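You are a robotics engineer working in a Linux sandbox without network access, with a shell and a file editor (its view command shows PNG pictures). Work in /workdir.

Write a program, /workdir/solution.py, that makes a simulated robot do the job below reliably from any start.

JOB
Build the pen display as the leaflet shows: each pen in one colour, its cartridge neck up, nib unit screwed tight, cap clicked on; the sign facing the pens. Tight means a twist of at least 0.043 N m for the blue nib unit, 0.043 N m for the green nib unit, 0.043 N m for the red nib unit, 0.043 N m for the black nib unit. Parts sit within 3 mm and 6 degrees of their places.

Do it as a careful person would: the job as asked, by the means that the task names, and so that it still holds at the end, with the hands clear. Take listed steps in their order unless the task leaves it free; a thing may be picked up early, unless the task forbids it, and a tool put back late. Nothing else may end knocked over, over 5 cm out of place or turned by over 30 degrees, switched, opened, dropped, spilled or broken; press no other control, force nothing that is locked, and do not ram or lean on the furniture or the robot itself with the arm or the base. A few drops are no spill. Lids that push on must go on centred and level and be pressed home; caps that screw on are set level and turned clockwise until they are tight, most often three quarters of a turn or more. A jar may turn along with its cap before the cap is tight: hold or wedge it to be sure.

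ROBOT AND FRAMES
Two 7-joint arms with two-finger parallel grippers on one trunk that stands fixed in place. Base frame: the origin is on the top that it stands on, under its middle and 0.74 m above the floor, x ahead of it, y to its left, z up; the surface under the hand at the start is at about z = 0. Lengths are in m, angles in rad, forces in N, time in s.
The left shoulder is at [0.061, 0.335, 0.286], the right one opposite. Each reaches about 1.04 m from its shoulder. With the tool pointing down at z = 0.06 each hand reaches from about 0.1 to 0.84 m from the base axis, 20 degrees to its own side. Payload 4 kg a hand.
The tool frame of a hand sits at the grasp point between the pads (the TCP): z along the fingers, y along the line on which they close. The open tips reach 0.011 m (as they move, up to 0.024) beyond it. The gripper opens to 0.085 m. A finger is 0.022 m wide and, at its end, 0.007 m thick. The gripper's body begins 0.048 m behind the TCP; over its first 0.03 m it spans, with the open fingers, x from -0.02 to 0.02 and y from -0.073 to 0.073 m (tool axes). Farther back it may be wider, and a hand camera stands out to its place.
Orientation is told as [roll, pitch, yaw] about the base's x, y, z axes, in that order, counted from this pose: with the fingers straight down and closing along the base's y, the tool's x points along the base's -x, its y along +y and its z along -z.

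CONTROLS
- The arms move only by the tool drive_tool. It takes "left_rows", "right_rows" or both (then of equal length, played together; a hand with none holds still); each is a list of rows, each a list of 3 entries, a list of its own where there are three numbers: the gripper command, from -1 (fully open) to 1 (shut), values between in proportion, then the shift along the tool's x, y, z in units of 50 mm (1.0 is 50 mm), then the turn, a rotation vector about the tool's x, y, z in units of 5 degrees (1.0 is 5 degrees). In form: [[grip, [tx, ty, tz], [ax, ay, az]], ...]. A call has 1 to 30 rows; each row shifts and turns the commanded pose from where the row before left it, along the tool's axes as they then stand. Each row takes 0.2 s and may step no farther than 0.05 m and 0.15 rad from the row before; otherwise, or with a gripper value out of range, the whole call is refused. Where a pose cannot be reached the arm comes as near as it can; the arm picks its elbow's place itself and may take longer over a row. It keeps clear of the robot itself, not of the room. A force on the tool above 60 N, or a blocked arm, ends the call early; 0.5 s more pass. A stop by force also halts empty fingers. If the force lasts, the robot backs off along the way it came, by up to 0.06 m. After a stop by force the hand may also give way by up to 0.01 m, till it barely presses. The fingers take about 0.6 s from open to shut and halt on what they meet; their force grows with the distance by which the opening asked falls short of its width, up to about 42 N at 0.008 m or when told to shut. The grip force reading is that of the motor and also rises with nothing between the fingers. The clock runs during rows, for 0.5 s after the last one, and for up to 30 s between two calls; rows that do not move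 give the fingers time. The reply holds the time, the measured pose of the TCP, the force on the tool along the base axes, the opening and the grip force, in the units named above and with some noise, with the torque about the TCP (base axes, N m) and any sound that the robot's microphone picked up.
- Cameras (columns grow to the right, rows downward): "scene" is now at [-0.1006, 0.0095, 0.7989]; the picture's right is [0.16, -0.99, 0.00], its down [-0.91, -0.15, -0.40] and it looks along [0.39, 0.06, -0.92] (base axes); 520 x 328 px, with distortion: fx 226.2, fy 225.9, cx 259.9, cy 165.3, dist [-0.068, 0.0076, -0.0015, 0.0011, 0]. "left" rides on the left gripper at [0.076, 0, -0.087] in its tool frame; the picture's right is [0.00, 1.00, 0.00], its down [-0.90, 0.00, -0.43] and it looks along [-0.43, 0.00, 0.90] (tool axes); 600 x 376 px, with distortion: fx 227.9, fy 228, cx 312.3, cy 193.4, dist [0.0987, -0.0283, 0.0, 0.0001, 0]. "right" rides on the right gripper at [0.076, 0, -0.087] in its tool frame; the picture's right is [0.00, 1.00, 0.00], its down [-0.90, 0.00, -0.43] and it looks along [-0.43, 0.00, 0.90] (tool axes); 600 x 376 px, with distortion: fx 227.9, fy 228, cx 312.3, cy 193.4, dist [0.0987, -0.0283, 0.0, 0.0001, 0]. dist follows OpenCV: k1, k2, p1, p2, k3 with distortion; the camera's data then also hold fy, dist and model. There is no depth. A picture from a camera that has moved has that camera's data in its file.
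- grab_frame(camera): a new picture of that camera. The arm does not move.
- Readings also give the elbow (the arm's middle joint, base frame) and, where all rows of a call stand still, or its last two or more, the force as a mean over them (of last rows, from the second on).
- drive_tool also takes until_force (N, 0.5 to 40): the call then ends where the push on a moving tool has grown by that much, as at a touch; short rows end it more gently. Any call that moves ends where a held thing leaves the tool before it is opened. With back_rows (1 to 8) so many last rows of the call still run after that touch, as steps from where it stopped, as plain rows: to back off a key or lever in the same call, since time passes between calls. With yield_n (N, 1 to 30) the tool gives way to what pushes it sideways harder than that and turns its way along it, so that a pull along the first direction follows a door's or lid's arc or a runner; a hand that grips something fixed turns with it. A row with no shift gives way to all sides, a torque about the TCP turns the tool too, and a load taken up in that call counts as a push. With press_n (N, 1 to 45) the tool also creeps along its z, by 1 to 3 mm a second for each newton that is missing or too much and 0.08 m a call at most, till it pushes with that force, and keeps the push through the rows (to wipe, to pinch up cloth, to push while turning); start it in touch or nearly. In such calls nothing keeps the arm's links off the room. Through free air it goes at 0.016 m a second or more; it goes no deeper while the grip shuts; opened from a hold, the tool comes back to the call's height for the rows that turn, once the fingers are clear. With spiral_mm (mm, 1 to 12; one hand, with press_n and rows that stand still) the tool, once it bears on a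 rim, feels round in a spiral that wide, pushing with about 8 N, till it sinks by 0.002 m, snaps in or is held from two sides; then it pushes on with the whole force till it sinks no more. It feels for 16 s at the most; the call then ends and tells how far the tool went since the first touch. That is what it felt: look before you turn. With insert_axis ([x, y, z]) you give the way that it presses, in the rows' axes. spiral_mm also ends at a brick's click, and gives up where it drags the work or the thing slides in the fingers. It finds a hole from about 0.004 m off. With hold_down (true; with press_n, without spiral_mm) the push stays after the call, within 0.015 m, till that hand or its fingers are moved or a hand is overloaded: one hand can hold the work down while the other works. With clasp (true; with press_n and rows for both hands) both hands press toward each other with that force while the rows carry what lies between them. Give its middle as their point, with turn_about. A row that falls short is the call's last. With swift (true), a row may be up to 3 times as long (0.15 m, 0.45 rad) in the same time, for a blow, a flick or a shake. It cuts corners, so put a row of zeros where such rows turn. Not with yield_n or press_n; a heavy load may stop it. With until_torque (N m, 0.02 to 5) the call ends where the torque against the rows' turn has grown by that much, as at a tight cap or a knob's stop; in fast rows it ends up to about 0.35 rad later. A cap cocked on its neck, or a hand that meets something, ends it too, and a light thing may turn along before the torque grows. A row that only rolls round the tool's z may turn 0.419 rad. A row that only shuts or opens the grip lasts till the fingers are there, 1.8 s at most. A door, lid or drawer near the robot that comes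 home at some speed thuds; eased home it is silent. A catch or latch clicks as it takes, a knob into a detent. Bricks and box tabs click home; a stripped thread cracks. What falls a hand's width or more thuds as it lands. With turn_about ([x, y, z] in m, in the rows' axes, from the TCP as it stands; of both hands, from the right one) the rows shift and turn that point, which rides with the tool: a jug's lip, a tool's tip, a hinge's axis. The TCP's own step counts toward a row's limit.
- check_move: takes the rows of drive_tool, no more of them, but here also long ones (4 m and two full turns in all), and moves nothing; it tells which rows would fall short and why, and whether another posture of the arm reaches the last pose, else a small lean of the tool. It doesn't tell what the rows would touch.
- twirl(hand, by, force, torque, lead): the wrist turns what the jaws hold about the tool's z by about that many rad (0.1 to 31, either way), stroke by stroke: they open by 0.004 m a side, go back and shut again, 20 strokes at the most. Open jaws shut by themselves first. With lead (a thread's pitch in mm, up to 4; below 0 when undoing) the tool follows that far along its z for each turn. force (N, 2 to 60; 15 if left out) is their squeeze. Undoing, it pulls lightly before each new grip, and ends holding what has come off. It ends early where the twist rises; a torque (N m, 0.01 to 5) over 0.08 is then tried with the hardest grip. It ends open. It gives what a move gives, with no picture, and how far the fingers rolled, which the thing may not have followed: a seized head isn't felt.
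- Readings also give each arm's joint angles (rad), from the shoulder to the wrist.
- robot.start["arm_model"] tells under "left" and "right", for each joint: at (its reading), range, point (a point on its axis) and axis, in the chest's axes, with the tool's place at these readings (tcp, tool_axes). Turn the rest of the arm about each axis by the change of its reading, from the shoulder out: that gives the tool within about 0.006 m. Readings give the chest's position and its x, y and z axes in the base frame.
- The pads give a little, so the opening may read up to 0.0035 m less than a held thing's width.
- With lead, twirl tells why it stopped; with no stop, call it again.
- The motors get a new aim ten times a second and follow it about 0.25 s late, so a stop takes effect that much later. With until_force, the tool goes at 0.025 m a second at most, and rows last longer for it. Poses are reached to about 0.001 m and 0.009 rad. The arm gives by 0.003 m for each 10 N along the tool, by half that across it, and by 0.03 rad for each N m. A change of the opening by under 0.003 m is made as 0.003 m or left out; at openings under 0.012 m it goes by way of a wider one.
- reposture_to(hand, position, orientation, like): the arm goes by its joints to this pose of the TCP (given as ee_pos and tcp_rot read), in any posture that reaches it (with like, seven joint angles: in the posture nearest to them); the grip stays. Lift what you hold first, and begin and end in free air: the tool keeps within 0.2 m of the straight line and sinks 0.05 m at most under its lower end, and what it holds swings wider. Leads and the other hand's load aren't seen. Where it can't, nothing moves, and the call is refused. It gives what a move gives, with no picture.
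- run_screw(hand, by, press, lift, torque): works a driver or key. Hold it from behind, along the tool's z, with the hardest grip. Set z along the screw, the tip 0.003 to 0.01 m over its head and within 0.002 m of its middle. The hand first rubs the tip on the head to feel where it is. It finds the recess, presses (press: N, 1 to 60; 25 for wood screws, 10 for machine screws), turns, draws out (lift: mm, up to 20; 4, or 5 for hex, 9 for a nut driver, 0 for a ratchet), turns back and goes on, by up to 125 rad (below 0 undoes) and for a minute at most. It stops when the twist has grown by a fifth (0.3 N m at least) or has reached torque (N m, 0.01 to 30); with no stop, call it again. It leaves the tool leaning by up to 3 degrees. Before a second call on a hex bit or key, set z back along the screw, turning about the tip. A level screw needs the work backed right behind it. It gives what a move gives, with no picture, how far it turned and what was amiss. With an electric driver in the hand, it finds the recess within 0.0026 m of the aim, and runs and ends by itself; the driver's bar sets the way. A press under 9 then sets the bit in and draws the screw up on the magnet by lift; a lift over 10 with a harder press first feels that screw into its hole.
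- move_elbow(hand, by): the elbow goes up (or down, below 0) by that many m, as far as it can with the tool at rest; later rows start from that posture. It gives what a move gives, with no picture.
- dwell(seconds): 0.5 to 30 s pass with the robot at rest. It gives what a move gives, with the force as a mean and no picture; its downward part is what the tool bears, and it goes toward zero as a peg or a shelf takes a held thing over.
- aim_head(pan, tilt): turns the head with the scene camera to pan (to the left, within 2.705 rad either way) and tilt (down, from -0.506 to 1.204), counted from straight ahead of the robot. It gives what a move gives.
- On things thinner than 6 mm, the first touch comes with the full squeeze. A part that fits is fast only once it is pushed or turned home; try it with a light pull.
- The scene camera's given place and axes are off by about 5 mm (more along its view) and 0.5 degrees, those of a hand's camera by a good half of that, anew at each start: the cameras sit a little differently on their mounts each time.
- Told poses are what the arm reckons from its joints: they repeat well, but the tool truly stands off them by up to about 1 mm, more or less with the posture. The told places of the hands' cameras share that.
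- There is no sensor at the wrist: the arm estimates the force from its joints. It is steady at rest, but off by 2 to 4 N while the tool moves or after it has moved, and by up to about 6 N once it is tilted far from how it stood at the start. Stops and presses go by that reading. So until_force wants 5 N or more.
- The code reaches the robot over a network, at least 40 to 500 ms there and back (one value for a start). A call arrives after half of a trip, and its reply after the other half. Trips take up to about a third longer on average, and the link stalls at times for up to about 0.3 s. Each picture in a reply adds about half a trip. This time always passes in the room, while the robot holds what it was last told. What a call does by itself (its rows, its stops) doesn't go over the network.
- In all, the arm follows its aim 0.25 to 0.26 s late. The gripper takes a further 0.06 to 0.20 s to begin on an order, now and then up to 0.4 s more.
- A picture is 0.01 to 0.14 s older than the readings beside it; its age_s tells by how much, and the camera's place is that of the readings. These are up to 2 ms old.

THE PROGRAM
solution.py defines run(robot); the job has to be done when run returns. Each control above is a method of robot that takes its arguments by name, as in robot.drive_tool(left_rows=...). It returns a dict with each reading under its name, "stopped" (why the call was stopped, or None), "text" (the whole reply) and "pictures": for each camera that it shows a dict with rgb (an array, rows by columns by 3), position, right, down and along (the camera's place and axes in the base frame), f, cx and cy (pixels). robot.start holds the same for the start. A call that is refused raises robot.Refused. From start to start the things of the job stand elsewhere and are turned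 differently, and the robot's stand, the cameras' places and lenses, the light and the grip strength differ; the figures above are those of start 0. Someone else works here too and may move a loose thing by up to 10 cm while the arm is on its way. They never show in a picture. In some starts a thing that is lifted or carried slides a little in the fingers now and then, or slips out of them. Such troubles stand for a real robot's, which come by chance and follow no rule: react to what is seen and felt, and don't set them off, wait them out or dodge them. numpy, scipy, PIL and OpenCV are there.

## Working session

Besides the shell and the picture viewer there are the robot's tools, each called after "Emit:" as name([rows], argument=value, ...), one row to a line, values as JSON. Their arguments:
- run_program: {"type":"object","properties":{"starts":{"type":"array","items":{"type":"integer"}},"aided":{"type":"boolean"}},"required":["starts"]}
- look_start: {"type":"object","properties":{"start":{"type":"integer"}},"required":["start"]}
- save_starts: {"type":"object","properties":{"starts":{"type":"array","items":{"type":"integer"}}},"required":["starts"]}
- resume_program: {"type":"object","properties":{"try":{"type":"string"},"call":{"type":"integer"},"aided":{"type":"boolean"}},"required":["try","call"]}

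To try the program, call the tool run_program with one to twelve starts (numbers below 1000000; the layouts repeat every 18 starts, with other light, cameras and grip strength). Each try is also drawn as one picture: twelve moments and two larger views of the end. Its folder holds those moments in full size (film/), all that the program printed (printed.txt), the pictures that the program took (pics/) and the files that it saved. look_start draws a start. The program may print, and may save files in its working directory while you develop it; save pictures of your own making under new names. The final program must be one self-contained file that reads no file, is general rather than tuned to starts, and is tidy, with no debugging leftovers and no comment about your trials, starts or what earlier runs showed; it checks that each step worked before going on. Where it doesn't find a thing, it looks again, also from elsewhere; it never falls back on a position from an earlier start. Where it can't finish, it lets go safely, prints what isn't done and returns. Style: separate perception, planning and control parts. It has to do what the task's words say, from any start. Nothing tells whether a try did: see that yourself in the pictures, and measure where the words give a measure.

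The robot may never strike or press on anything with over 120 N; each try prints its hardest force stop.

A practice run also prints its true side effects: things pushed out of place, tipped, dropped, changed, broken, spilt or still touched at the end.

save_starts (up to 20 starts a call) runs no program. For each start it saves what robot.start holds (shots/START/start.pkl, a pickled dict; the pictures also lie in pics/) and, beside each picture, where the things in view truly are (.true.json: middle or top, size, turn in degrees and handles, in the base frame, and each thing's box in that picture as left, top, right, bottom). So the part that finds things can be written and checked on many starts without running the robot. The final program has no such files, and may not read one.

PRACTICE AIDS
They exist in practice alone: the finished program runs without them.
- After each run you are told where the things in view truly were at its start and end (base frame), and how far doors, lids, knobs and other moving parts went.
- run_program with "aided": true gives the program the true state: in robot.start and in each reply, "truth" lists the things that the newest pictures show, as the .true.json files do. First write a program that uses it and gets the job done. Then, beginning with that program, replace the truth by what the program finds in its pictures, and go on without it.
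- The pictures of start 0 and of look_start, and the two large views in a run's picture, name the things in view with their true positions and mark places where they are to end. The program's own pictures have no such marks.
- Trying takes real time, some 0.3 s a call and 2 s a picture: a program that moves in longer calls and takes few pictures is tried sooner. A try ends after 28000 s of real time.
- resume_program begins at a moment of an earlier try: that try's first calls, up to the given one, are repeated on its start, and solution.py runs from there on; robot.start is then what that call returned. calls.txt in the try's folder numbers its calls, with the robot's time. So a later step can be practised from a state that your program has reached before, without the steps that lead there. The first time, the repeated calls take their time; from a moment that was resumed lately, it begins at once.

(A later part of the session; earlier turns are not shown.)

Emit:
run_program(starts=[117,118,109,110,111,112,113,114,121,123,124,125], aided=false)

```text
start 117: the program ran to its end; ended at 2827 s after 1551 calls; force stops 0; side effects: none; picture: runs/024_start117/film.png
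truly, at the start (base frame, m): pen stand middle [0.25, 0.027, 0.015], turned 26.0 degrees; blue pen barrel middle [0.294, 0.249, 0.049], turned -94.0 degrees; green pen barrel middle [0.301, 0.348, 0.049], turned -94.0 degrees; red pen barrel middle [0.29, 0.199, 0.049], turned -94.0 degrees; black pen barrel middle [0.297, 0.299, 0.049], turned -94.0 degrees; purple ink bottle middle [0.345, -0.232, 0.041], turned -28.0 degrees; orange ink bottle middle [0.359, -0.148, 0.041], turned -156.0 degrees; pen sign middle [0.353, 0.269, 0.061], turned -94.0 degrees; blue nib unit middle [0.174, -0.247, 0.006], turned 128.0 degrees; blue pen cap middle [0.268, -0.33, 0.021], turned -175.0 degrees; green nib unit middle [0.385, -0.289, 0.006], turned 12.0 degrees; green pen cap middle [0.152, -0.299, 0.009], turned -11.0 degrees; red nib unit middle [0.316, -0.281, 0.018], turned -120.0 degrees; red pen cap middle [0.245, -0.199, 0.021], turned 59.0 degrees; black nib unit middle [0.348, -0.323, 0.018], turned -14.0 degrees; black pen cap middle [0.21, -0.157, 0.021], turned 108.0 degrees
truly, at the end (base frame, m): pen stand middle [0.25, 0.027, 0.015], turned 26.0 degrees; blue pen barrel middle [0.199, -0.031, 0.051], turned -97.0 degrees; green pen barrel middle [0.242, -0.01, 0.051], turned -96.0 degrees; red pen barrel middle [0.285, 0.011, 0.051], turned -97.0 degrees; black pen barrel middle [0.328, 0.032, 0.051], turned -96.0 degrees; purple ink bottle middle [0.161, 0.014, 0.037], turned 91.0 degrees; orange ink bottle middle [0.315, 0.09, 0.037], turned 23.0 degrees; pen sign middle [0.233, 0.061, 0.063], turned 26.0 degrees; blue nib unit middle [0.199, -0.031, 0.112], turned 174.0 degrees; blue pen cap middle [0.199, -0.031, 0.124], turned -45.0 degrees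; green nib unit middle [0.242, -0.01, 0.112], turned 166.0 degrees; green pen cap middle [0.242, -0.01, 0.124], turned 27.0 degrees; red nib unit middle [0.285, 0.011, 0.112], turned -60.0 degrees; red pen cap middle [0.285, 0.011, 0.124], turned -169.0 degrees; black nib unit middle [0.328, 0.032, 0.112], turned -15.0 degrees; black pen cap middle [0.328, 0.032, 0.124], turned -52.0 degrees
The display is built.

start 118: the program ran to its end; ended at 2985 s after 1682 calls; force stops 0; side effects: none; picture: runs/024_start118/film.png
truly, at the start (base frame, m): pen stand middle [0.345, -0.144, 0.015], turned -1.0 degrees; blue pen barrel middle [0.335, 0.155, 0.049], turned -90.0 degrees; blue ink cartridge middle [0.283, 0.205, 0.043], turned -90.0 degrees; green pen barrel middle [0.335, 0.255, 0.049], turned -90.0 degrees; green ink cartridge middle [0.283, 0.105, 0.043], turned -90.0 degrees; red pen barrel middle [0.335, 0.105, 0.049], turned -90.0 degrees; red ink cartridge middle [0.283, 0.255, 0.043], turned -90.0 degrees; black pen barrel middle [0.335, 0.205, 0.049], turned -90.0 degrees; black ink cartridge middle [0.283, 0.155, 0.043], turned -90.0 degrees; purple ink bottle middle [0.376, -0.51, 0.016], turned 1.0 degrees; orange ink bottle middle [0.398, -0.323, 0.041], turned 23.0 degrees; pen sign middle [0.393, 0.18, 0.061], turned -90.0 degrees; blue nib unit middle [0.27, -0.483, 0.006], turned 59.0 degrees; blue pen cap middle [0.33, -0.346, 0.021], turned -142.0 degrees; green nib unit middle [0.29, -0.232, 0.014], turned 110.0 degrees; green pen cap middle [0.31, -0.301, 0.021], turned -121.0 degrees
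truly, at the end (base frame, m): pen stand middle [0.345, -0.144, 0.015], turned -1.0 degrees; blue pen barrel middle [0.272, -0.173, 0.051], turned -63.0 degrees; green pen barrel middle [0.32, -0.174, 0.051], turned -64.0 degrees; red pen barrel middle [0.368, -0.175, 0.051], turned -63.0 degrees; black pen barrel middle [0.416, -0.176, 0.051], turned -64.0 degrees; purple ink bottle middle [0.26, -0.115, 0.037], turned 68.0 degrees; orange ink bottle middle [0.43, -0.12, 0.037], turned -155.0 degrees; pen sign middle [0.346, -0.107, 0.063], turned -1.0 degrees; blue nib unit middle [0.272, -0.173, 0.112], turned 98.0 degrees; blue pen cap middle [0.272, -0.173, 0.124], turned -75.0 degrees; green nib unit middle [0.32, -0.174, 0.112], turned -14.0 degrees; green pen cap middle [0.32, -0.174, 0.124], turned -77.0 degrees; red nib unit middle [0.368, -0.175, 0.112], turned -107.0 degrees; red pen cap middle [0.368, -0.175, 0.124], turned -77.0 degrees; black nib unit middle [0.416, -0.176, 0.112], turned -50.0 degrees; black pen cap middle [0.416, -0.176, 0.124], turned -43.0 degrees
The display is built.

start 109: the program ran to its end; ended at 3720 s after 2300 calls; force stops 1, the hardest at 60 N; side effects: none; picture: runs/024_start109/film.png
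truly, at the start (base frame, m): pen stand middle [0.198, 0.124, 0.015], turned 5.0 degrees; blue pen barrel middle [0.235, 0.305, 0.049], turned -90.0 degrees; blue ink cartridge middle [0.183, 0.355, 0.043], turned -90.0 degrees; green pen barrel middle [0.235, 0.405, 0.049], turned -90.0 degrees; red pen barrel middle [0.235, 0.255, 0.049], turned -90.0 degrees; red ink cartridge middle [0.183, 0.405, 0.043], turned -90.0 degrees; black pen barrel middle [0.235, 0.355, 0.049], turned -90.0 degrees; black ink cartridge middle [0.183, 0.305, 0.043], turned -90.0 degrees; purple ink bottle middle [0.307, -0.211, 0.041], turned -153.0 degrees; orange ink bottle middle [0.357, -0.099, 0.016], turned 90.0 degrees; pen sign middle [0.293, 0.33, 0.061], turned -90.0 degrees; blue nib unit middle [0.317, -0.301, 0.018], turned 29.0 degrees; blue pen cap middle [0.191, -0.112, 0.021], turned 42.0 degrees; green nib unit middle [0.181, -0.258, 0.018], turned -128.0 degrees; green pen cap middle [0.159, -0.17, 0.021], turned 130.0 degrees; red nib unit middle [0.271, -0.063, 0.006], turned -127.0 degrees
truly, at the end (base frame, m): pen stand middle [0.198, 0.124, 0.015], turned 5.0 degrees; blue pen barrel middle [0.129, 0.088, 0.051], turned -117.0 degrees; green pen barrel middle [0.177, 0.092, 0.051], turned 123.0 degrees; red pen barrel middle [0.225, 0.096, 0.051], turned -58.0 degrees; black pen barrel middle [0.273, 0.1, 0.051], turned -59.0 degrees; purple ink bottle middle [0.11, 0.143, 0.037], turned -153.0 degrees; orange ink bottle middle [0.28, 0.157, 0.037], turned -124.0 degrees; pen sign middle [0.196, 0.159, 0.063], turned 5.0 degrees; blue nib unit middle [0.129, 0.088, 0.112], turned -36.0 degrees; blue pen cap middle [0.129, 0.088, 0.124], turned -70.0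 degrees; green nib unit middle [0.177, 0.092, 0.112], turned 43.0 degrees; green pen cap middle [0.177, 0.092, 0.124], turned -69.0 degrees; red nib unit middle [0.225, 0.096, 0.112], turned 84.0 degrees; red pen cap middle [0.225, 0.096, 0.124], turned -10.0 degrees; black nib unit middle [0.273, 0.1, 0.112], turned 8.0 degrees; black pen cap middle [0.273, 0.1, 0.124], turned -27.0 degrees
The display is built.

start 110: the program ran to its end; ended at 1806 s after 1314 calls; force stops 0; side effects: none; picture: runs/024_start110/film.png
truly, at the start (base frame, m): pen stand middle [0.224, -0.131, 0.015], turned 14.0 degrees; blue pen barrel middle [0.285, 0.105, 0.049], turned -90.0 degrees; green pen barrel middle [0.285, 0.205, 0.049], turned -90.0 degrees; red pen barrel middle [0.285, 0.055, 0.049], turned -90.0 degrees; black pen barrel middle [0.285, 0.155, 0.049], turned -90.0 degrees; purple ink bottle middle [0.346, -0.435, 0.041], turned -80.0 degrees; orange ink bottle middle [0.338, -0.35, 0.041], turned -90.0 degrees; pen sign middle [0.343, 0.13, 0.061], turned -90.0 degrees; blue nib unit middle [0.359, -0.525, 0.006], turned -111.0 degrees; blue pen cap middle [0.285, -0.375, 0.036], turned 90.0 degrees; green nib unit middle [0.374, -0.284, 0.006], turned -65.0 degrees; green pen cap middle [0.306, -0.307, 0.021], turned 62.0 degrees; red pen cap middle [0.227, -0.345, 0.021], turned 44.0 degrees; black pen cap middle [0.242, -0.49, 0.021], turned 84.0 degrees; pen leaflet middle [0.564, -0.143, 0.133], turned -90.0 degrees; peg board middle [0.285, -0.4, 0.012], turned -90.0 degrees
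truly, at the end (base frame, m): pen stand middle [0.224, -0.131, 0.015], turned 14.0 degrees; blue pen barrel middle [0.161, -0.178, 0.051], turned -106.0 degrees; green pen barrel middle [0.208, -0.166, 0.051], turned -106.0 degrees; green ink cartridge middle [0.208, -0.166, 0.071], turned -74.0 degrees; red pen barrel middle [0.255, -0.155, 0.051], turned -106.0 degrees; red ink cartridge middle [0.274, -0.13, 0.033], turned -84.0 degrees; black pen barrel middle [0.301, -0.143, 0.051], turned -106.0 degrees; black ink cartridge middle [0.437, 0.155, 0.004], turned 151.0 degrees; purple ink bottle middle [0.346, -0.435, 0.041], turned -80.0 degrees; orange ink bottle middle [0.338, -0.35, 0.041], turned -90.0 degrees; pen sign middle [0.343, 0.13, 0.061], turned -90.0 degrees; blue nib unit middle [0.359, -0.525, 0.006], turned -111.0 degrees; blue pen cap middle [0.285, -0.375, 0.036], turned 90.0 degrees; green nib unit middle [0.374, -0.284, 0.006], turned -65.0 degrees; green pen cap middle [0.306, -0.307, 0.021], turned 62.0 degrees; red nib unit middle [0.189, -0.43, 0.01], turned 121.0 degrees
Not done: blue cartridge, green cartridge, red cartridge, black cartridge, blue nib unit, green nib unit, red nib unit, black nib unit, blue cap, green cap, red cap, black cap, purple ink bottle, orange ink bottle, teal sign.

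start 111: the program ran to its end; ended at 2657 s after 1438 calls; force stops 0; side effects: none; picture: runs/024_start111/film.png
truly, at the start (base frame, m): pen stand middle [0.288, -0.171, 0.015], turned -1.0 degrees; blue pen barrel middle [0.335, 0.055, 0.049], turned -90.0 degrees; blue ink cartridge middle [0.283, 0.105, 0.043], turned -90.0 degrees; green pen barrel middle [0.335, 0.155, 0.049], turned -90.0 degrees; green ink cartridge middle [0.283, 0.005, 0.043], turned -90.0 degrees; red pen barrel middle [0.335, 0.005, 0.049], turned -90.0 degrees; red ink cartridge middle [0.283, 0.155, 0.043], turned -90.0 degrees; black pen barrel middle [0.335, 0.105, 0.049], turned -90.0 degrees; black ink cartridge middle [0.283, 0.055, 0.043], turned -90.0 degrees; purple ink bottle middle [0.268, -0.552, 0.041], turned -152.0 degrees; orange ink bottle middle [0.383, -0.365, 0.041], turned -103.0 degrees; pen sign middle [0.393, 0.08, 0.061], turned -90.0 degrees; blue nib unit middle [0.351, -0.313, 0.006], turned -131.0 degrees; blue pen cap middle [0.32, -0.417, 0.021], turned 145.0 degrees; green nib unit middle [0.299, -0.461, 0.018], turned -136.0 degrees; green pen cap middle [0.335, -0.375, 0.036], turned 90.0 degrees
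truly, at the end (base frame, m): pen stand middle [0.288, -0.171, 0.015], turned -1.0 degrees; blue pen barrel middle [0.216, -0.2, 0.051], turned -124.0 degrees; green pen barrel middle [0.264, -0.2, 0.051], turned -123.0 degrees; red pen barrel middle [0.312, -0.201, 0.051], turned 117.0 degrees; black pen barrel middle [0.36, -0.202, 0.051], turned -124.0 degrees; purple ink bottle middle [0.204, -0.143, 0.037], turned -123.0 degrees; orange ink bottle middle [0.373, -0.146, 0.037], turned 76.0 degrees; pen sign middle [0.288, -0.135, 0.063], turned -1.0 degrees; blue nib unit middle [0.216, -0.2, 0.112], turned 52.0 degrees; blue pen cap middle [0.216, -0.2, 0.124], turned -47.0 degrees; green nib unit middle [0.264, -0.2, 0.112], turned -86.0 degrees; green pen cap middle [0.264, -0.2, 0.124], turned -29.0 degrees; red nib unit middle [0.312, -0.201, 0.112], turned 38.0 degrees; red pen cap middle [0.312, -0.201, 0.124], turned -77.0 degrees; black nib unit middle [0.36, -0.202, 0.112], turned -19.0 degrees; black pen cap middle [0.36, -0.202, 0.124], turned -106.0 degrees
The display is built.

start 112: the program ran to its end; ended at 2559 s after 1498 calls; force stops 0; side effects: none; picture: runs/024_start112/film.png
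truly, at the start (base frame, m): pen stand middle [0.264, -0.15, 0.015], turned -161.0 degrees; blue pen barrel middle [0.342, 0.047, 0.049], turned -92.0 degrees; blue ink cartridge middle [0.292, 0.098, 0.043], turned -92.0 degrees; green pen barrel middle [0.346, 0.147, 0.049], turned -92.0 degrees; green ink cartridge middle [0.289, -0.002, 0.043], turned -92.0 degrees; red pen barrel middle [0.341, -0.003, 0.049], turned -92.0 degrees; red ink cartridge middle [0.294, 0.148, 0.043], turned -92.0 degrees; black pen barrel middle [0.344, 0.097, 0.049], turned -92.0 degrees; black ink cartridge middle [0.29, 0.048, 0.043], turned -92.0 degrees; purple ink bottle middle [0.206, -0.365, 0.016], turned -92.0 degrees; orange ink bottle middle [0.459, -0.356, 0.028], turned -26.0 degrees; pen sign middle [0.401, 0.07, 0.061], turned -92.0 degrees; blue nib unit middle [0.233, -0.462, 0.006], turned -149.0 degrees; blue pen cap middle [0.363, -0.314, 0.009], turned 96.0 degrees; green nib unit middle [0.412, -0.413, 0.018], turned 19.0 degrees; green pen cap middle [0.265, -0.505, 0.021], turned 4.0 degrees
truly, at the end (base frame, m): pen stand middle [0.264, -0.15, 0.015], turned -161.0 degrees; blue pen barrel middle [0.322, -0.098, 0.051], turned -104.0 degrees; green pen barrel middle [0.277, -0.113, 0.051], turned -105.0 degrees; red pen barrel middle [0.232, -0.129, 0.051], turned 137.0 degrees; black pen barrel middle [0.186, -0.144, 0.051], turned -103.0 degrees; purple ink bottle middle [0.352, -0.149, 0.037], turned -165.0 degrees; orange ink bottle middle [0.191, -0.202, 0.037], turned 127.0 degrees; pen sign middle [0.276, -0.182, 0.063], turned -161.0 degrees; blue nib unit middle [0.322, -0.098, 0.112], turned -69.0 degrees; blue pen cap middle [0.322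, -0.098, 0.124], turned 95.0 degrees; green nib unit middle [0.277, -0.113, 0.112], turned -65.0 degrees; green pen cap middle [0.277, -0.113, 0.124], turned 4.0 degrees; red nib unit middle [0.232, -0.129, 0.112], turned 31.0 degrees; red pen cap middle [0.232, -0.129, 0.124], turned -30.0 degrees; black nib unit middle [0.186, -0.144, 0.112], turned -154.0 degrees; black pen cap middle [0.186, -0.144, 0.124], turned 110.0 degrees
The display is built.

start 113: the program ran to its end; ended at 3390 s after 1754 calls; force stops 0; side effects: none; picture: runs/024_start113/film.png
truly, at the start (base frame, m): pen stand middle [0.277, -0.066, 0.015], turned 15.0 degrees; blue pen barrel middle [0.335, 0.155, 0.049], turned -90.0 degrees; green pen barrel middle [0.335, 0.255, 0.049], turned -90.0 degrees; red pen barrel middle [0.335, 0.105, 0.049], turned -90.0 degrees; red ink cartridge middle [0.283, 0.255, 0.043], turned -90.0 degrees; black pen barrel middle [0.335, 0.205, 0.049], turned -90.0 degrees; purple ink bottle middle [0.388, -0.4, 0.041], turned -90.0 degrees; orange ink bottle middle [0.388, -0.3, 0.041], turned -90.0 degrees; pen sign middle [0.393, 0.18, 0.061], turned -90.0 degrees; blue nib unit middle [0.393, -0.506, 0.006], turned -64.0 degrees; blue pen cap middle [0.301, -0.305, 0.021], turned 72.0 degrees; green nib unit middle [0.242, -0.455, 0.006], turned -112.0 degrees; green pen cap middle [0.373, -0.355, 0.021], turned -69.0 degrees; red nib unit middle [0.255, -0.212, 0.006], turned 139.0 degrees; red pen cap middle [0.407, -0.345, 0.021], turned 175.0 degrees; black nib unit middle [0.365, -0.205, 0.006], turned -127.0 degrees
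truly, at the end (base frame, m): pen stand middle [0.277, -0.066, 0.015], turned 15.0 degrees; blue pen barrel middle [0.216, -0.114, 0.051], turned -106.0 degrees; green pen barrel middle [0.262, -0.102, 0.051], turned -107.0 degrees; red pen barrel middle [0.308, -0.089, 0.051], turned -108.0 degrees; black pen barrel middle [0.354, -0.076, 0.051], turned -107.0 degrees; purple ink bottle middle [0.188, -0.063, 0.037], turned -132.0 degrees; orange ink bottle middle [0.353, -0.017, 0.037], turned -17.0 degrees; pen sign middle [0.268, -0.033, 0.063], turned 15.0 degrees; blue nib unit middle [0.216, -0.114, 0.112], turned -26.0 degrees; blue pen cap middle [0.216, -0.114, 0.124], turned 151.0 degrees; green nib unit middle [0.262, -0.102, 0.112], turned -37.0 degrees; green pen cap middle [0.262, -0.102, 0.124], turned -30.0 degrees; red nib unit middle [0.308, -0.089, 0.112], turned 140.0 degrees; red pen cap middle [0.308, -0.089, 0.124], turned 91.0 degrees; black nib unit middle [0.354, -0.076, 0.112], turned -71.0 degrees; black pen cap middle [0.354, -0.076, 0.124], turned 148.0 degrees
The display is built.

start 114: the program ran to its end; ended at 2313 s after 1456 calls; force stops 0; side effects: none; picture: runs/024_start114/film.png
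truly, at the start (base frame, m): pen stand middle [0.273, -0.141, 0.015], turned -25.0 degrees; blue pen barrel middle [0.335, 0.105, 0.049], turned -90.0 degrees; blue ink cartridge middle [0.283, 0.155, 0.043], turned -90.0 degrees; green pen barrel middle [0.335, 0.205, 0.049], turned -90.0 degrees; green ink cartridge middle [0.283, 0.055, 0.043], turned -90.0 degrees; red pen barrel middle [0.335, 0.055, 0.049], turned -90.0 degrees; red ink cartridge middle [0.283, 0.205, 0.043], turned -90.0 degrees; black pen barrel middle [0.335, 0.155, 0.049], turned -90.0 degrees; black ink cartridge middle [0.283, 0.105, 0.043], turned -90.0 degrees; purple ink bottle middle [0.406, -0.548, 0.016], turned -180.0 degrees; orange ink bottle middle [0.414, -0.327, 0.041], turned -132.0 degrees; pen sign middle [0.393, 0.13, 0.061], turned -90.0 degrees; blue nib unit middle [0.365, -0.359, 0.018], turned 103.0 degrees; blue pen cap middle [0.386, -0.402, 0.021], turned -45.0 degrees; green nib unit middle [0.218, -0.426, 0.006], turned -20.0 degrees; green pen cap middle [0.387, -0.256, 0.009], turned -151.0 degrees
truly, at the end (base frame, m): pen stand middle [0.273, -0.141, 0.015], turned -25.0 degrees; blue pen barrel middle [0.195, -0.138, 0.051], turned -88.0 degrees; green pen barrel middle [0.239, -0.158, 0.051], turned -87.0 degrees; red pen barrel middle [0.282, -0.178, 0.051], turned -148.0 degrees; black pen barrel middle [0.326, -0.198, 0.051], turned -87.0 degrees; purple ink bottle middle [0.207, -0.081, 0.037], turned 39.0 degrees; orange ink bottle middle [0.362, -0.151, 0.037], turned 144.0 degrees; pen sign middle [0.288, -0.11, 0.063], turned -25.0 degrees; blue nib unit middle [0.195, -0.138, 0.112], turned -39.0 degrees; blue pen cap middle [0.195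, -0.138, 0.124], turned -69.0 degrees; green nib unit middle [0.239, -0.158, 0.112], turned 40.0 degrees; green pen cap middle [0.239, -0.158, 0.124], turned -39.0 degrees; red nib unit middle [0.282, -0.178, 0.112], turned -79.0 degrees; red pen cap middle [0.282, -0.178, 0.124], turned -42.0 degrees; black nib unit middle [0.326, -0.198, 0.112], turned 43.0 degrees; black pen cap middle [0.326, -0.198, 0.124], turned -150.0 degrees
The display is built.

start 121: the program ran to its end; ended at 2401 s after 1446 calls; force stops 0; side effects: none; picture: runs/024_start121/film.png
truly, at the start (base frame, m): pen stand middle [0.231, -0.163, 0.015], turned 3.0 degrees; blue pen barrel middle [0.285, 0.055, 0.049], turned -90.0 degrees; blue ink cartridge middle [0.233, 0.105, 0.043], turned -90.0 degrees; green pen barrel middle [0.285, 0.155, 0.049], turned -90.0 degrees; green ink cartridge middle [0.233, 0.005, 0.043], turned -90.0 degrees; red pen barrel middle [0.285, 0.005, 0.049], turned -90.0 degrees; red ink cartridge middle [0.233, 0.155, 0.043], turned -90.0 degrees; black pen barrel middle [0.285, 0.105, 0.049], turned -90.0 degrees; black ink cartridge middle [0.233, 0.055, 0.043], turned -90.0 degrees; purple ink bottle middle [0.209, -0.407, 0.041], turned 126.0 degrees; pen sign middle [0.343, 0.08, 0.061], turned -90.0 degrees; blue nib unit middle [0.299, -0.59, 0.006], turned -73.0 degrees; blue pen cap middle [0.345, -0.483, 0.021], turned -101.0 degrees; green nib unit middle [0.259, -0.584, 0.006], turned -43.0 degrees; green pen cap middle [0.257, -0.418, 0.021], turned 155.0 degrees; red nib unit middle [0.246, -0.291, 0.006], turned 77.0 degrees
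truly, at the end (base frame, m): pen stand middle [0.231, -0.163, 0.015], turned 3.0 degrees; blue pen barrel middle [0.161, -0.197, 0.051], turned -60.0 degrees; green pen barrel middle [0.209, -0.194, 0.051], turned -119.0 degrees; red pen barrel middle [0.257, -0.192, 0.051], turned 120.0 degrees; black pen barrel middle [0.305, -0.189, 0.051], turned -119.0 degrees; purple ink bottle middle [0.145, -0.14, 0.037], turned -171.0 degrees; orange ink bottle middle [0.314, -0.132, 0.037], turned 86.0 degrees; pen sign middle [0.229, -0.128, 0.063], turned 3.0 degrees; blue nib unit middle [0.161, -0.197, 0.112], turned 142.0 degrees; blue pen cap middle [0.161, -0.197, 0.124], turned -43.0 degrees; green nib unit middle [0.209, -0.194, 0.112], turned 158.0 degrees; green pen cap middle [0.209, -0.194, 0.124], turned -165.0 degrees; red nib unit middle [0.257, -0.192, 0.112], turned 52.0 degrees; red pen cap middle [0.257, -0.192, 0.124], turned -72.0 degrees; black nib unit middle [0.305, -0.189, 0.112], turned -172.0 degrees; black pen cap middle [0.305, -0.189, 0.124], turned -74.0 degrees
The display is built.

start 123: the program ran to its end; ended at 3460 s after 1946 calls; force stops 0; side effects: none; picture: runs/024_start123/film.png
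truly, at the start (base frame, m): pen stand middle [0.25, -0.044, 0.015], turned 8.0 degrees; blue pen barrel middle [0.285, 0.205, 0.049], turned -90.0 degrees; blue ink cartridge middle [0.233, 0.255, 0.043], turned -90.0 degrees; green pen barrel middle [0.285, 0.305, 0.049], turned -90.0 degrees; red pen barrel middle [0.285, 0.155, 0.049], turned -90.0 degrees; red ink cartridge middle [0.233, 0.305, 0.043], turned -90.0 degrees; black pen barrel middle [0.285, 0.255, 0.049], turned -90.0 degrees; black ink cartridge middle [0.233, 0.205, 0.043], turned -90.0 degrees; purple ink bottle middle [0.331, -0.308, 0.041], turned 21.0 degrees; orange ink bottle middle [0.409, -0.215, 0.016], turned 92.0 degrees; pen sign middle [0.343, 0.23, 0.061], turned -90.0 degrees; blue nib unit middle [0.321, -0.4, 0.018], turned -50.0 degrees; blue pen cap middle [0.258, -0.343, 0.021], turned -12.0 degrees; green nib unit middle [0.182, -0.32, 0.006], turned -178.0 degrees; green pen cap middle [0.265, -0.177, 0.009], turned 83.0 degrees; red nib unit middle [0.226, -0.303, 0.018], turned 158.0 degrees
truly, at the end (base frame, m): pen stand middle [0.25, -0.044, 0.015], turned 8.0 degrees; blue pen barrel middle [0.183, -0.084, 0.051], turned -115.0 degrees; green pen barrel middle [0.231, -0.077, 0.051], turned -56.0 degrees; red pen barrel middle [0.279, -0.07, 0.051], turned -116.0 degrees; black pen barrel middle [0.326, -0.063, 0.051], turned -112.0 degrees; black ink cartridge middle [0.325, -0.063, 0.071], turned -25.0 degrees; purple ink bottle middle [0.3, -0.5, 0.029], turned -129.0 degrees; orange ink bottle middle [0.424, 0.12, 0.017], turned -97.0 degrees; pen sign middle [0.342, 0.23, 0.061], turned -90.0 degrees; blue nib unit middle [0.183, -0.084, 0.112],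 turned -72.0 degrees; blue pen cap middle [0.232, -0.349, 0.021], turned -7.0 degrees; green nib unit middle [0.231, -0.077, 0.112], turned -32.0 degrees; green pen cap middle [0.265, -0.15, 0.009], turned 92.0 degrees; red nib unit middle [0.279, -0.07, 0.112], turned 54.0 degrees; red pen cap middle [0.383, -0.212, 0.009], turned 91.0 degrees; black nib unit middle [0.451, 0.287, 0.007], turned -124.0 degrees
Not done: blue nib unit, green nib unit, red nib unit, black nib unit, blue cap, green cap, red cap, black cap, purple ink bottle, orange ink bottle, teal sign.

start 124: the program ran to its end; ended at 2323 s after 1417 calls; force stops 0; side effects: none; picture: runs/024_start124/film.png
truly, at the start (base frame, m): pen stand middle [0.391, -0.122, 0.015], turned -101.0 degrees; blue pen barrel middle [0.335, 0.105, 0.049], turned -90.0 degrees; green pen barrel middle [0.335, 0.205, 0.049], turned -90.0 degrees; red pen barrel middle [0.335, 0.055, 0.049], turned -90.0 degrees; red ink cartridge middle [0.283, 0.205, 0.043], turned -90.0 degrees; black pen barrel middle [0.335, 0.155, 0.049], turned -90.0 degrees; purple ink bottle middle [0.388, -0.45, 0.041], turned -90.0 degrees; orange ink bottle middle [0.455, -0.36, 0.016], turned 90.0 degrees; pen sign middle [0.393, 0.13, 0.061], turned -90.0 degrees; blue nib unit middle [0.259, -0.529, 0.006], turned -64.0 degrees; blue pen cap middle [0.348, -0.31, 0.021], turned -86.0 degrees; green nib unit middle [0.292, -0.358, 0.018], turned 117.0 degrees; green pen cap middle [0.427, -0.31, 0.016], turned -27.0 degrees; red nib unit middle [0.354, -0.515, 0.006], turned 97.0 degrees; red pen cap middle [0.406, -0.406, 0.021], turned 16.0 degrees; black nib unit middle [0.395, -0.311, 0.018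], turned 29.0 degrees
truly, at the end (base frame, m): pen stand middle [0.391, -0.122, 0.015], turned -101.0 degrees; blue pen barrel middle [0.374, -0.046, 0.051], turned -104.0 degrees; green pen barrel middle [0.366, -0.093, 0.051], turned -102.0 degrees; red pen barrel middle [0.357, -0.14, 0.051], turned -103.0 degrees; black pen barrel middle [0.348, -0.187, 0.051], turned -103.0 degrees; purple ink bottle middle [0.432, -0.043, 0.037], turned -101.0 degrees; orange ink bottle middle [0.4, -0.211, 0.037], turned -151.0 degrees; pen sign middle [0.425, -0.129, 0.063], turned -101.0 degrees; blue nib unit middle [0.374, -0.046, 0.112], turned -123.0 degrees; blue pen cap middle [0.374, -0.046, 0.124], turned -52.0 degrees; green nib unit middle [0.366, -0.093, 0.112], turned -25.0 degrees; green pen cap middle [0.366, -0.093, 0.124], turned -26.0 degrees; red nib unit middle [0.357, -0.14, 0.112], turned -5.0 degrees; red pen cap middle [0.357, -0.14, 0.124], turned -32.0 degrees; black nib unit middle [0.348, -0.187, 0.112], turned -21.0 degrees; black pen cap middle [0.348, -0.187, 0.124], turned -104.0 degrees
The display is built.

start 125: the program ran to its end; ended at 2744 s after 1605 calls; force stops 0; side effects: none; picture: runs/024_start125/film.png
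truly, at the start (base frame, m): pen stand middle [0.303, -0.137, 0.015], turned -36.0 degrees; blue pen barrel middle [0.335, 0.105, 0.049], turned -90.0 degrees; blue ink cartridge middle [0.283, 0.155, 0.043], turned -90.0 degrees; green pen barrel middle [0.335, 0.205, 0.049], turned -90.0 degrees; green ink cartridge middle [0.283, 0.055, 0.043], turned -90.0 degrees; red pen barrel middle [0.335, 0.055, 0.049], turned -90.0 degrees; red ink cartridge middle [0.283, 0.205, 0.043], turned -90.0 degrees; black pen barrel middle [0.335, 0.155, 0.049], turned -90.0 degrees; black ink cartridge middle [0.283, 0.105, 0.043], turned -90.0 degrees; purple ink bottle middle [0.388, -0.45, 0.041], turned -90.0 degrees; orange ink bottle middle [0.388, -0.35, 0.041], turned -90.0 degrees; pen sign middle [0.393, 0.13, 0.061], turned -90.0 degrees; blue nib unit middle [0.368, -0.501, 0.018], turned 169.0 degrees; blue pen cap middle [0.404, -0.308, 0.021], turned -125.0 degrees; green nib unit middle [0.262, -0.318, 0.018], turned 48.0 degrees; green pen cap middle [0.296, -0.538, 0.009], turned 88.0 degrees
truly, at the end (base frame, m): pen stand middle [0.303, -0.137, 0.015], turned -36.0 degrees; blue pen barrel middle [0.228, -0.119, 0.051], turned -158.0 degrees; green pen barrel middle [0.266, -0.147, 0.051], turned -99.0 degrees; red pen barrel middle [0.305, -0.176, 0.051], turned 82.0 degrees; black pen barrel middle [0.343, -0.204, 0.051], turned -99.0 degrees; purple ink bottle middle [0.251, -0.065, 0.037], turned 144.0 degrees; orange ink bottle middle [0.387, -0.165, 0.037], turned -36.0 degrees; pen sign middle [0.325, -0.11, 0.063], turned -36.0 degrees; blue nib unit middle [0.228, -0.119, 0.112], turned -19.0 degrees; blue pen cap middle [0.228, -0.119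, 0.124], turned 98.0 degrees; green nib unit middle [0.266, -0.147, 0.112], turned 162.0 degrees; green pen cap middle [0.266, -0.147, 0.124], turned -94.0 degrees; red nib unit middle [0.305, -0.176, 0.112], turned -22.0 degrees; red pen cap middle [0.305, -0.176, 0.124], turned -21.0 degrees; black nib unit middle [0.343, -0.204, 0.112], turned -35.0 degrees; black pen cap middle [0.343, -0.204, 0.124], turned 99.0 degrees
The display is built.
```

```bash
cd /workdir; cp -r dev/src dev/src_024; for s in 110 123 109; do echo "--- $s"; bash dev/sm.sh 024_start$s; done
```

```text
--- 110
. . . . |chk . |356 red.c Ti <379 there was no way to the place of the red cartridge.> i <391 there was no way to the place of the red cartridge.> iii <439 there was no way to the place of the red cartridge.> i <451 there was no way to the place of the red cartridge.> i <463 there was no way to the place of the red cartridge.> . . |560 red.c <588 was not where it had been seen.> P642 <814 was not found.>* <1314 done: blue cartridge, green cartridge, red cartridge, black cartridge,>
--- 123
. . . . |chk . . |392 blu.c Tiiil . |chk |523 blu.N Tiiiilttt |635 bla.N TT !677 left drive_tool stopped in row 4 (left hand): the ; <677 slipped out of the fingers.> |677 red.N T~0.15 Tiilttt |777 gre.N P792 !820 right drive_tool ["roached as far as the arm can: ; !825 right drive_tool ["oached as far as the arm can: r; <837 called for another approach.> P858 |878 bla.N T <917 the fingers did not close on the black nib unit.> . |997 bla.N <1024 was not where it had been seen.>* T(pur.I) <1108 was not where it had been seen.> R1124 T(ora.I) <1213 was not where it had been seen.> BOARD1229 T(red.C) <1303 was not where it had been seen.>* R1730 <1779 was not where it had been seen.> T(bla.C)~0.10 <1831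 was not where it had been seen.> T(ora.I) !1848 right drive_tool stopped in row 5 (right hand): th; <1848 slipped out of the fingers.> BOARD1866 <1919 was not where it had been seen.> T(ora.I) <1946 done: blue nib unit, green nib unit, red nib unit, black nib unit, blu>
--- 109
<124 the sign was not seen in the rack.>* . . |473 blu.B Tiil sp . |chk |575 bla.c <590 called for another approach.> . . |668 red.c Ti <691 there was no way to the place of the red cartridge.> i <703 there was no way to the place of the red cartridge.> i <719 there was no way to the place of the red cartridge.> i <731 there was no way to the place of the red cartridge.> i <743 there was no way to the place of the red cartridge.> <782 was not where it had been seen.> |782 bla.c T(ora.I) Tiil |871 red.c <1016 was not found.> !1180 left drive_tool stopped in row 17 (left hand): the; <1182 the left arm did not get where it was sent.> <1208 was not where it had been seen.> Til |chk . . |1427 blu.N TTiilttt |1531 bla.N BOARD1549 P1583 !1612 right drive_tool ["oached as far as the arm can: r; !1617 right drive_tool ["oached as far as the arm can: r; Tiilttt |chk . . . . |chk . |2116 ora.I Tiiil |chk |2218 tea.S Tikl |chk <2266 the stand was not where it had been seen.> |chk <2300 display is built.>
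```

```bash
cd /workdir; for s in 117 118 111 112 113 114 121 124 125; do echo "--- $s"; bash dev/sm.sh 024_start$s; done
```

```text
--- 117
. . . . |chk . . . . |chk . |547 red.N T(pur.I) |567 blu.N . |652 blu.N T~1.03 iiiilttt |767 gre.N P783 BOARD818 Tiilttt |chk . . |1090 red.C T~1.08 Tiilp |1202 gre.C BOARD1221 <1253 called for another approach.>* Tiilp |chk |1371 ora.I Til sp |1412 pur.I <1438 was not where it had been seen.> Til |chk |1497 tea.S Tikkl |chk <1551 display is built.>
--- 118
|158 blu.B Tiil sp <212 did not go in.> il . . . |chk . . |452 blu.c Ti !473 left drive_tool stopped in row 12 (left hand): the; <473 slipped out of the fingers.> |473 red.c !475 right drive_tool stopped in row 1 (left hand): the; <477 the right arm did not get where it was sent.> Til . |chk . . |775 gre.N BOARD791 T~0.74 !832 right drive_tool stopped in row 2 (right hand): th; <832 slipped out of the fingers.> |832 red.N R846 R882 Tiilttt |982 gre.N Tiiiilttt |chk . . |1292 blu.C TTiilp . |chk . . |chk |1627 tea.S Tikl |chk <1682 display is built.>
--- 111
|149 red.B Til sp |186 blu.B Tiil sp |242 gre.B Til sp . |chk |334 red.c Tillll . . . |chk . . |673 bla.N Tiillttt |754 red.N TTiilttt |chk . . |1007 blu.C Tiillllp |1096 bla.C TTiillp |chk . . |chk |1323 tea.S Tikkkkkkkkkkk <1388 did not go in.> ikkkl |chk <1438 display is built.>
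--- 112
. |191 gre.B Tiil sp . |284 blu.B Til sp |chk . . . . |chk . |590 blu.N T~1.44 iiiilttt |714 bla.N TTiilttt . |chk . . |1057 red.C T~1.50 iilp |1138 gre.C TTiilp |chk |1261 ora.I Ti . . |chk |1444 tea.S Tikl |chk <1498 display is built.>
--- 113
. . . |265 blu.B Tiiil sp |chk |351 bla.c Tilllllllllllll <424 did not go in.> iil . . . |chk . |672 bla.N Tiillttt . |837 gre.N P855 Tiilttt |chk |974 gre.C T(pur.I) |991 blu.C . |1076 red.C T(ora.I) |1096 blu.C |1102 red.C P1120 |1143 blu.C T <1206 was not where it had been seen.> Tiilp |1282 red.C R1296 Tiilp |1396 bla.C BOARD1412 Tiilp |chk |1530 pur.I T !1549 right drive_tool stopped in row 1 (right hand): th; <1549 slipped out of the fingers.> . . |chk |1685 tea.S Tikkkkkkl |chk <1754 display is built.>
--- 114
|157 bla.B Til sp . . . |chk . . . . |chk . |572 gre.N Tiillttt |655 blu.N T(blu.C)~1.03 Tiilttt |765 bla.N <777 called for another approach.> T~0.74 iilttt |chk . |954 gre.C T~1.49 iilp . |1118 bla.C <1132 called for another approach.> BOARD1145 Tiilp |chk . . |chk |1391 tea.S Tikkl |chk <1456 display is built.>
--- 121
. . . . |chk |318 gre.c Till . . . |chk . . |654 gre.N T~0.66 iilttt |737 bla.N R755 Tiilttt |chk . . |1030 blu.C Ti <1076 could not be looked at.>* ilp |1120 gre.C T~0.26 iilp |chk . . |chk |1375 tea.S Tikkkkkl |chk <1446 display is built.>
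--- 124
. . . . |chk . . . . |chk . |552 bla.N T(gre.C) Tiilttt |658 red.N T~0.47 iilttt |738 blu.N T~0.23 iilttt |chk . . |993 bla.C <1024 was not where it had been seen.> Tiillp |1106 red.C TTiillllp |chk . . |chk |1362 tea.S Tikl |chk <1417 display is built.>
--- 125
. |190 gre.B Til sp |227 blu.B Tiiil . |chk . . . . |chk . . |686 bla.N T~0.99 iilttt |767 gre.N <779 called for another approach.> T~1.46 Tiil !883 right twirl the grip shut on nothing []; t <884 did not come tight.> Tiilttt |chk . . |1164 blu.C Tiilllp |1252 bla.C R1270 Tiillp |chk . . |chk |1489 tea.S Tikkkkkkkkkkk <1555 did not go in.> ikkkl |chk <1605 display is built.>
```

```bash
cd /workdir; ls; ls dev dev/src; wc -l dev/src/*; ls runs | tail -30
```

```text
dev
pics
runs
shots
solution.py
start0
truth.py
dev:
build.py
c1.py
c2.py
c3.py
collect.py
collect2.py
crop.py
e1.py
e2.py
e3.py
e4.py
e5.py
e6.py
ed.py
g1.py
g2.py
g3.py
g4.py
g5.py
g6.py
ih.py
k1.py
k2.py
kin0.py
lg.sh
lib.py
m1.py
m2.py
m3.py
met.py
mount0.pkl
mounts.pkl
p1.py
p2.py
p3.py
p4.py
prelude.py
rv.py
sc_40.pkl
sc_43.pkl
sc_45.pkl
sc_46.pkl
sc_47.pkl
sc_48.pkl
sc_49.pkl
sc_51.pkl
sc_52.pkl
sc_53.pkl
sc_55.pkl
scene0.pkl
scene1.pkl
scene10.pkl
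scene11.pkl
scene12.pkl
scene13.pkl
scene14.pkl
scene15.pkl
scene16.pkl
scene17.pkl
scene19.pkl
scene2.pkl
scene3.pkl
scene4.pkl
scene5.pkl
scene6.pkl
scene7.pkl
scene8.pkl
scene9.pkl
sheet.py
show.py
sm.sh
src
src_015
src_016
src_020
src_021
src_024
sv.py
t.py
top.py
why.py
xlib.py

dev/src:
00_head.py
10_shapes.py
20_views.py
22_edges.py
24_parts.py
28_scene.py
40_kinematics.py
42_routes.py
44_grasps.py
50_control.py
52_eyes.py
54_skills.py
60_job.py
   114 dev/src/00_head.py
   252 dev/src/10_shapes.py
   150 dev/src/20_views.py
   164 dev/src/22_edges.py
   220 dev/src/24_parts.py
   251 dev/src/28_scene.py
   101 dev/src/40_kinematics.py
   123 dev/src/42_routes.py
   428 dev/src/44_grasps.py
   165 dev/src/50_control.py
   158 dev/src/52_eyes.py
   362 dev/src/54_skills.py
   126 dev/src/60_job.py
  2614 total
020_start51
020_start52
020_start53
020_start55
021_start43
021_start45
021_start46
021_start53
021_start54
021_start55
021_start56
021_start57
021_start59
021_start60
021_start62
021_start68
022_start46
023_start45
024_start109
024_start110
024_start111
024_start112
024_start113
024_start114
024_start117
024_start118
024_start121
024_start123
024_start124
024_start125
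```

```bash
cd /workdir/dev/src; cat 60_job* ; cat ../lg.sh ../sm.sh
```

```text
# ======================================================================================================
# The job
# ======================================================================================================

PATIENCE = 40       # the most steps spent on one part
OPEN, FASTENED, DOUBTED, DONE = range(4)


class Job:
    """Works through the leaflet's steps in their order, and checks each before the next.

    A part is open until it is fastened in its place, and done once it is seen there. If it isn't seen it is
    doubted, until the fingers have found it there.
    """

    def __init__(self, robot):
        self.worker = Worker(robot)
        self.scene = self.worker.scene
        self.stage = dict.fromkeys(self.scene.parts, OPEN)
        self.effort = dict.fromkeys(self.scene.parts, 0)
        self.setbacks_in_a_row = 0

    def advance(self, part):
        """Takes the next step toward having a part in its place."""
        worker, hand = self.worker, part.carrier
        if burdened := [other for other in worker.hands if other.held not in (None, part)]:
            worker.set_down(burdened[0])
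        elif part.place is None:
            if not worker.search(part):
                self.effort[part] += PATIENCE // 5
                raise Setback(f'the {part.name} was not found')
        elif part.carrier is self.scene.stand:
            (worker.screw if part.kind is NIB else worker.press)(part)
            self.stage[part] = DONE if self.stage[part] == DOUBTED else FASTENED
        elif hand not in worker.hands:
            worker.pick(worker.in_the_way(part) or part)
        elif self.setbacks_in_a_row >= 5 and part.kind is not SIGN:
            worker.set_down(hand)
        elif upright_in_hand(part.place) and can_seat(hand, part.kind, self.scene.seat(part), part.place):
            worker.set_in(hand)
            self.stage[part] = OPEN if part.kind in (NIB, CAP) and part not in worker.clicked else FASTENED
        elif not upright_in_hand(part.place) and takeover(part.kind, part.place, hand.gap) is not None:
            worker.hand_over(hand)
        else:
            worker.set_down(hand)

    def urgency(self, part):
        """A part in hand or on the stand comes first, then the one that is easiest to grasp."""
        if part.place is None:
            return 30 + 3 * self.effort[part]
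        if part.carrier is self.scene.stand or part.carrier in self.worker.hands:
            return -1
        return min((grasp.cost for grasp in self.worker.grasps(part)), default=25) + 3 * max(self.effort[part] - 2, 0)

    def check(self, parts):
        """Looks at a step's parts from several sides, first from the front."""
        scene = self.scene
        middle = np.mean([transform(scene.seat(part), part.kind.length * Z) for part in parts], axis=0)
        sides = np.array([-Y, -X, Y, X]) @ scene.stand.pose[:3, :3].T
        views = self.worker.look(self.worker.nearest_hand(middle), middle + 0.04 * sides[:3], 0.17, 0.07 * sides[1:])
        if not scene.follow(scene.stand, views):
            self.worker.recover_stand()
            raise Setback('the stand was not where it had been seen')
        for part in parts:
            self.stage[part] = DONE if scene.shows_seated(part, views) else DOUBTED

    def complete(self, kind):
        """Carries out one step of the leaflet; False if the patience with a part has run out."""
        while parts := [part for part in self.scene.parts if part.kind is kind and self.stage[part] != DONE]:
            checkpoint(self)  # DEV
            left = [part for part in parts if self.stage[part] != FASTENED]
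            part = min(left, key=self.urgency) if left else parts[0]
            self.effort[part] += 1
            if self.effort[part] > PATIENCE:
                return False
            try:
                note('==', part.name if left else 'check', self.effort[part])  # DEV
                if self.setbacks_in_a_row % 4 == 2:
                    self.worker.regroup()
                if left:
                    self.advance(part)
                else:
                    self.check(parts)
                self.setbacks_in_a_row = 0
            except Setback as setback:
                print(f'Setback: {setback}.')
                self.setbacks_in_a_row += 1
        return True

    def carry_out(self):
        """Surveys the table and works through the steps, as far as that can be done."""
        for aside in (0, 0.05, -0.05):
            try:
                if resumed(self): break  # DEV
                self.worker.survey(aside)
                break
            except Setback as setback:
                print(f'Setback: {setback}.')
        else:
            return
        for kind in LEAFLET_STEPS:
            if not self.complete(kind):
                return

    def wind_up(self):
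        """Puts down whatever is still held, takes the hands clear and tells what isn't done."""
        for hand in sorted(self.worker.hands, key=lambda hand: not hand.held):
            for _ in range(3):
                try:
                    if hand.held:
                        self.worker.set_down(hand)
                    self.worker.park(hand)
                    break
                except Setback as setback:
                    print(f'Setback: {setback}.')
        missing = [part.name for part in self.scene.parts if self.stage[part] != DONE]
        print('Not done: ' + ', '.join(missing) + '.' if missing else 'The display is built.')


def run(robot):
    robot = watched(robot)  # DEV
    job = Job(robot)
    job.carry_out()
    job.wind_up()
#!/bin/bash
# lg.sh RUN from to [pattern to drop]
awk -v a=${2:-0} -v b=${3:-99999} '$1+0>=a && $1+0<=b && $2 ~ /^[0-9.]+$/' /workdir/runs/$1/log.txt | grep -Ev "${4:-settle|follow|move_elbow}" | sed -E 's/ +/ /g; s/\[ /[/g; s/ \]/]/g' | cut -c1-${W:-150}
#!/bin/bash
# sm.sh RUN : condensed story
awk '$2 ~ /^[0-9.]+$/' /workdir/runs/$1/log.txt | sed -E 's/ +/ /g; s/\[ /[/g; s/ \]/]/g; s/^ //' | python3 -c "
import sys,re
out=[];last=None
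for l in sys.stdin:
    w=l.split(); c=w[0]; k=w[2] if len(w)>2 else ''
    def nm(i):
        return w[i][:3]+('.'+{'barrel':'B','cartridge':'c','nib':'N','cap':'C','ink':'I','sign':'S'}.get(w[i+1],'?'))
    if k=='==' and w[3]!='check':
        if nm(3)!=last: out.append('\n'*('cartridge' not in l and 'barrel' not in l and 0)+'|'+c+' '+nm(3))
        last=nm(3)
    elif k=='take': out.append('T'+('' if nm(3)==last else '('+nm(3)+')')+('' if float(w[-3])>1.5 else '~'+w[-3]))
    elif k=='drag': out.append(('R' if 'True' in w[5:8][:3] and w[[i for i,x in enumerate(w) if x in('left','right')][0]+1]=='True' else 'P')+c)
    elif k=='PRINT': out.append('<'+c+' '+' '.join(w[4:])[:70]+'>')
    elif k=='spiral': out.append('sp')
    elif k=='inspect': out.append('i')
    elif k=='lowered': out.append('l')
    elif k=='corner': out.append('k')
    elif k=='pressed': out.append('p')
    elif k=='twirl': out.append('t')
    elif k=='==': out.append('|chk'); last=None
    elif k=='board': out.append('BOARD'+c)
    elif k=='!' and 'check' not in l and 'reposture' not in l and 'move_elbow' not in l and 'snap' not in l and 'sank' not in l: out.append('!'+c+' '+' '.join(w[3:])[:${W:-50}]+';')
s=' '.join(out)
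s=re.sub(r'(<\d+ ([^>]*)>)( <\d+ \2>)+',r'\1*',s); s=re.sub(r'(?<=[ilTtkp]) (?=[ilTtkp](?: |$))','',s)
s=re.sub(r'\|\d+ \w+\.\w (Til|Tiil|Tilp|Tiilp|Tiiltt+|Tiltt+) (?=\|)','. ',s)
s=re.sub(r'the (\w+) (barrel|cartridge|nib unit|cap|ink bottle|sign) ','',s); print(s)"
```

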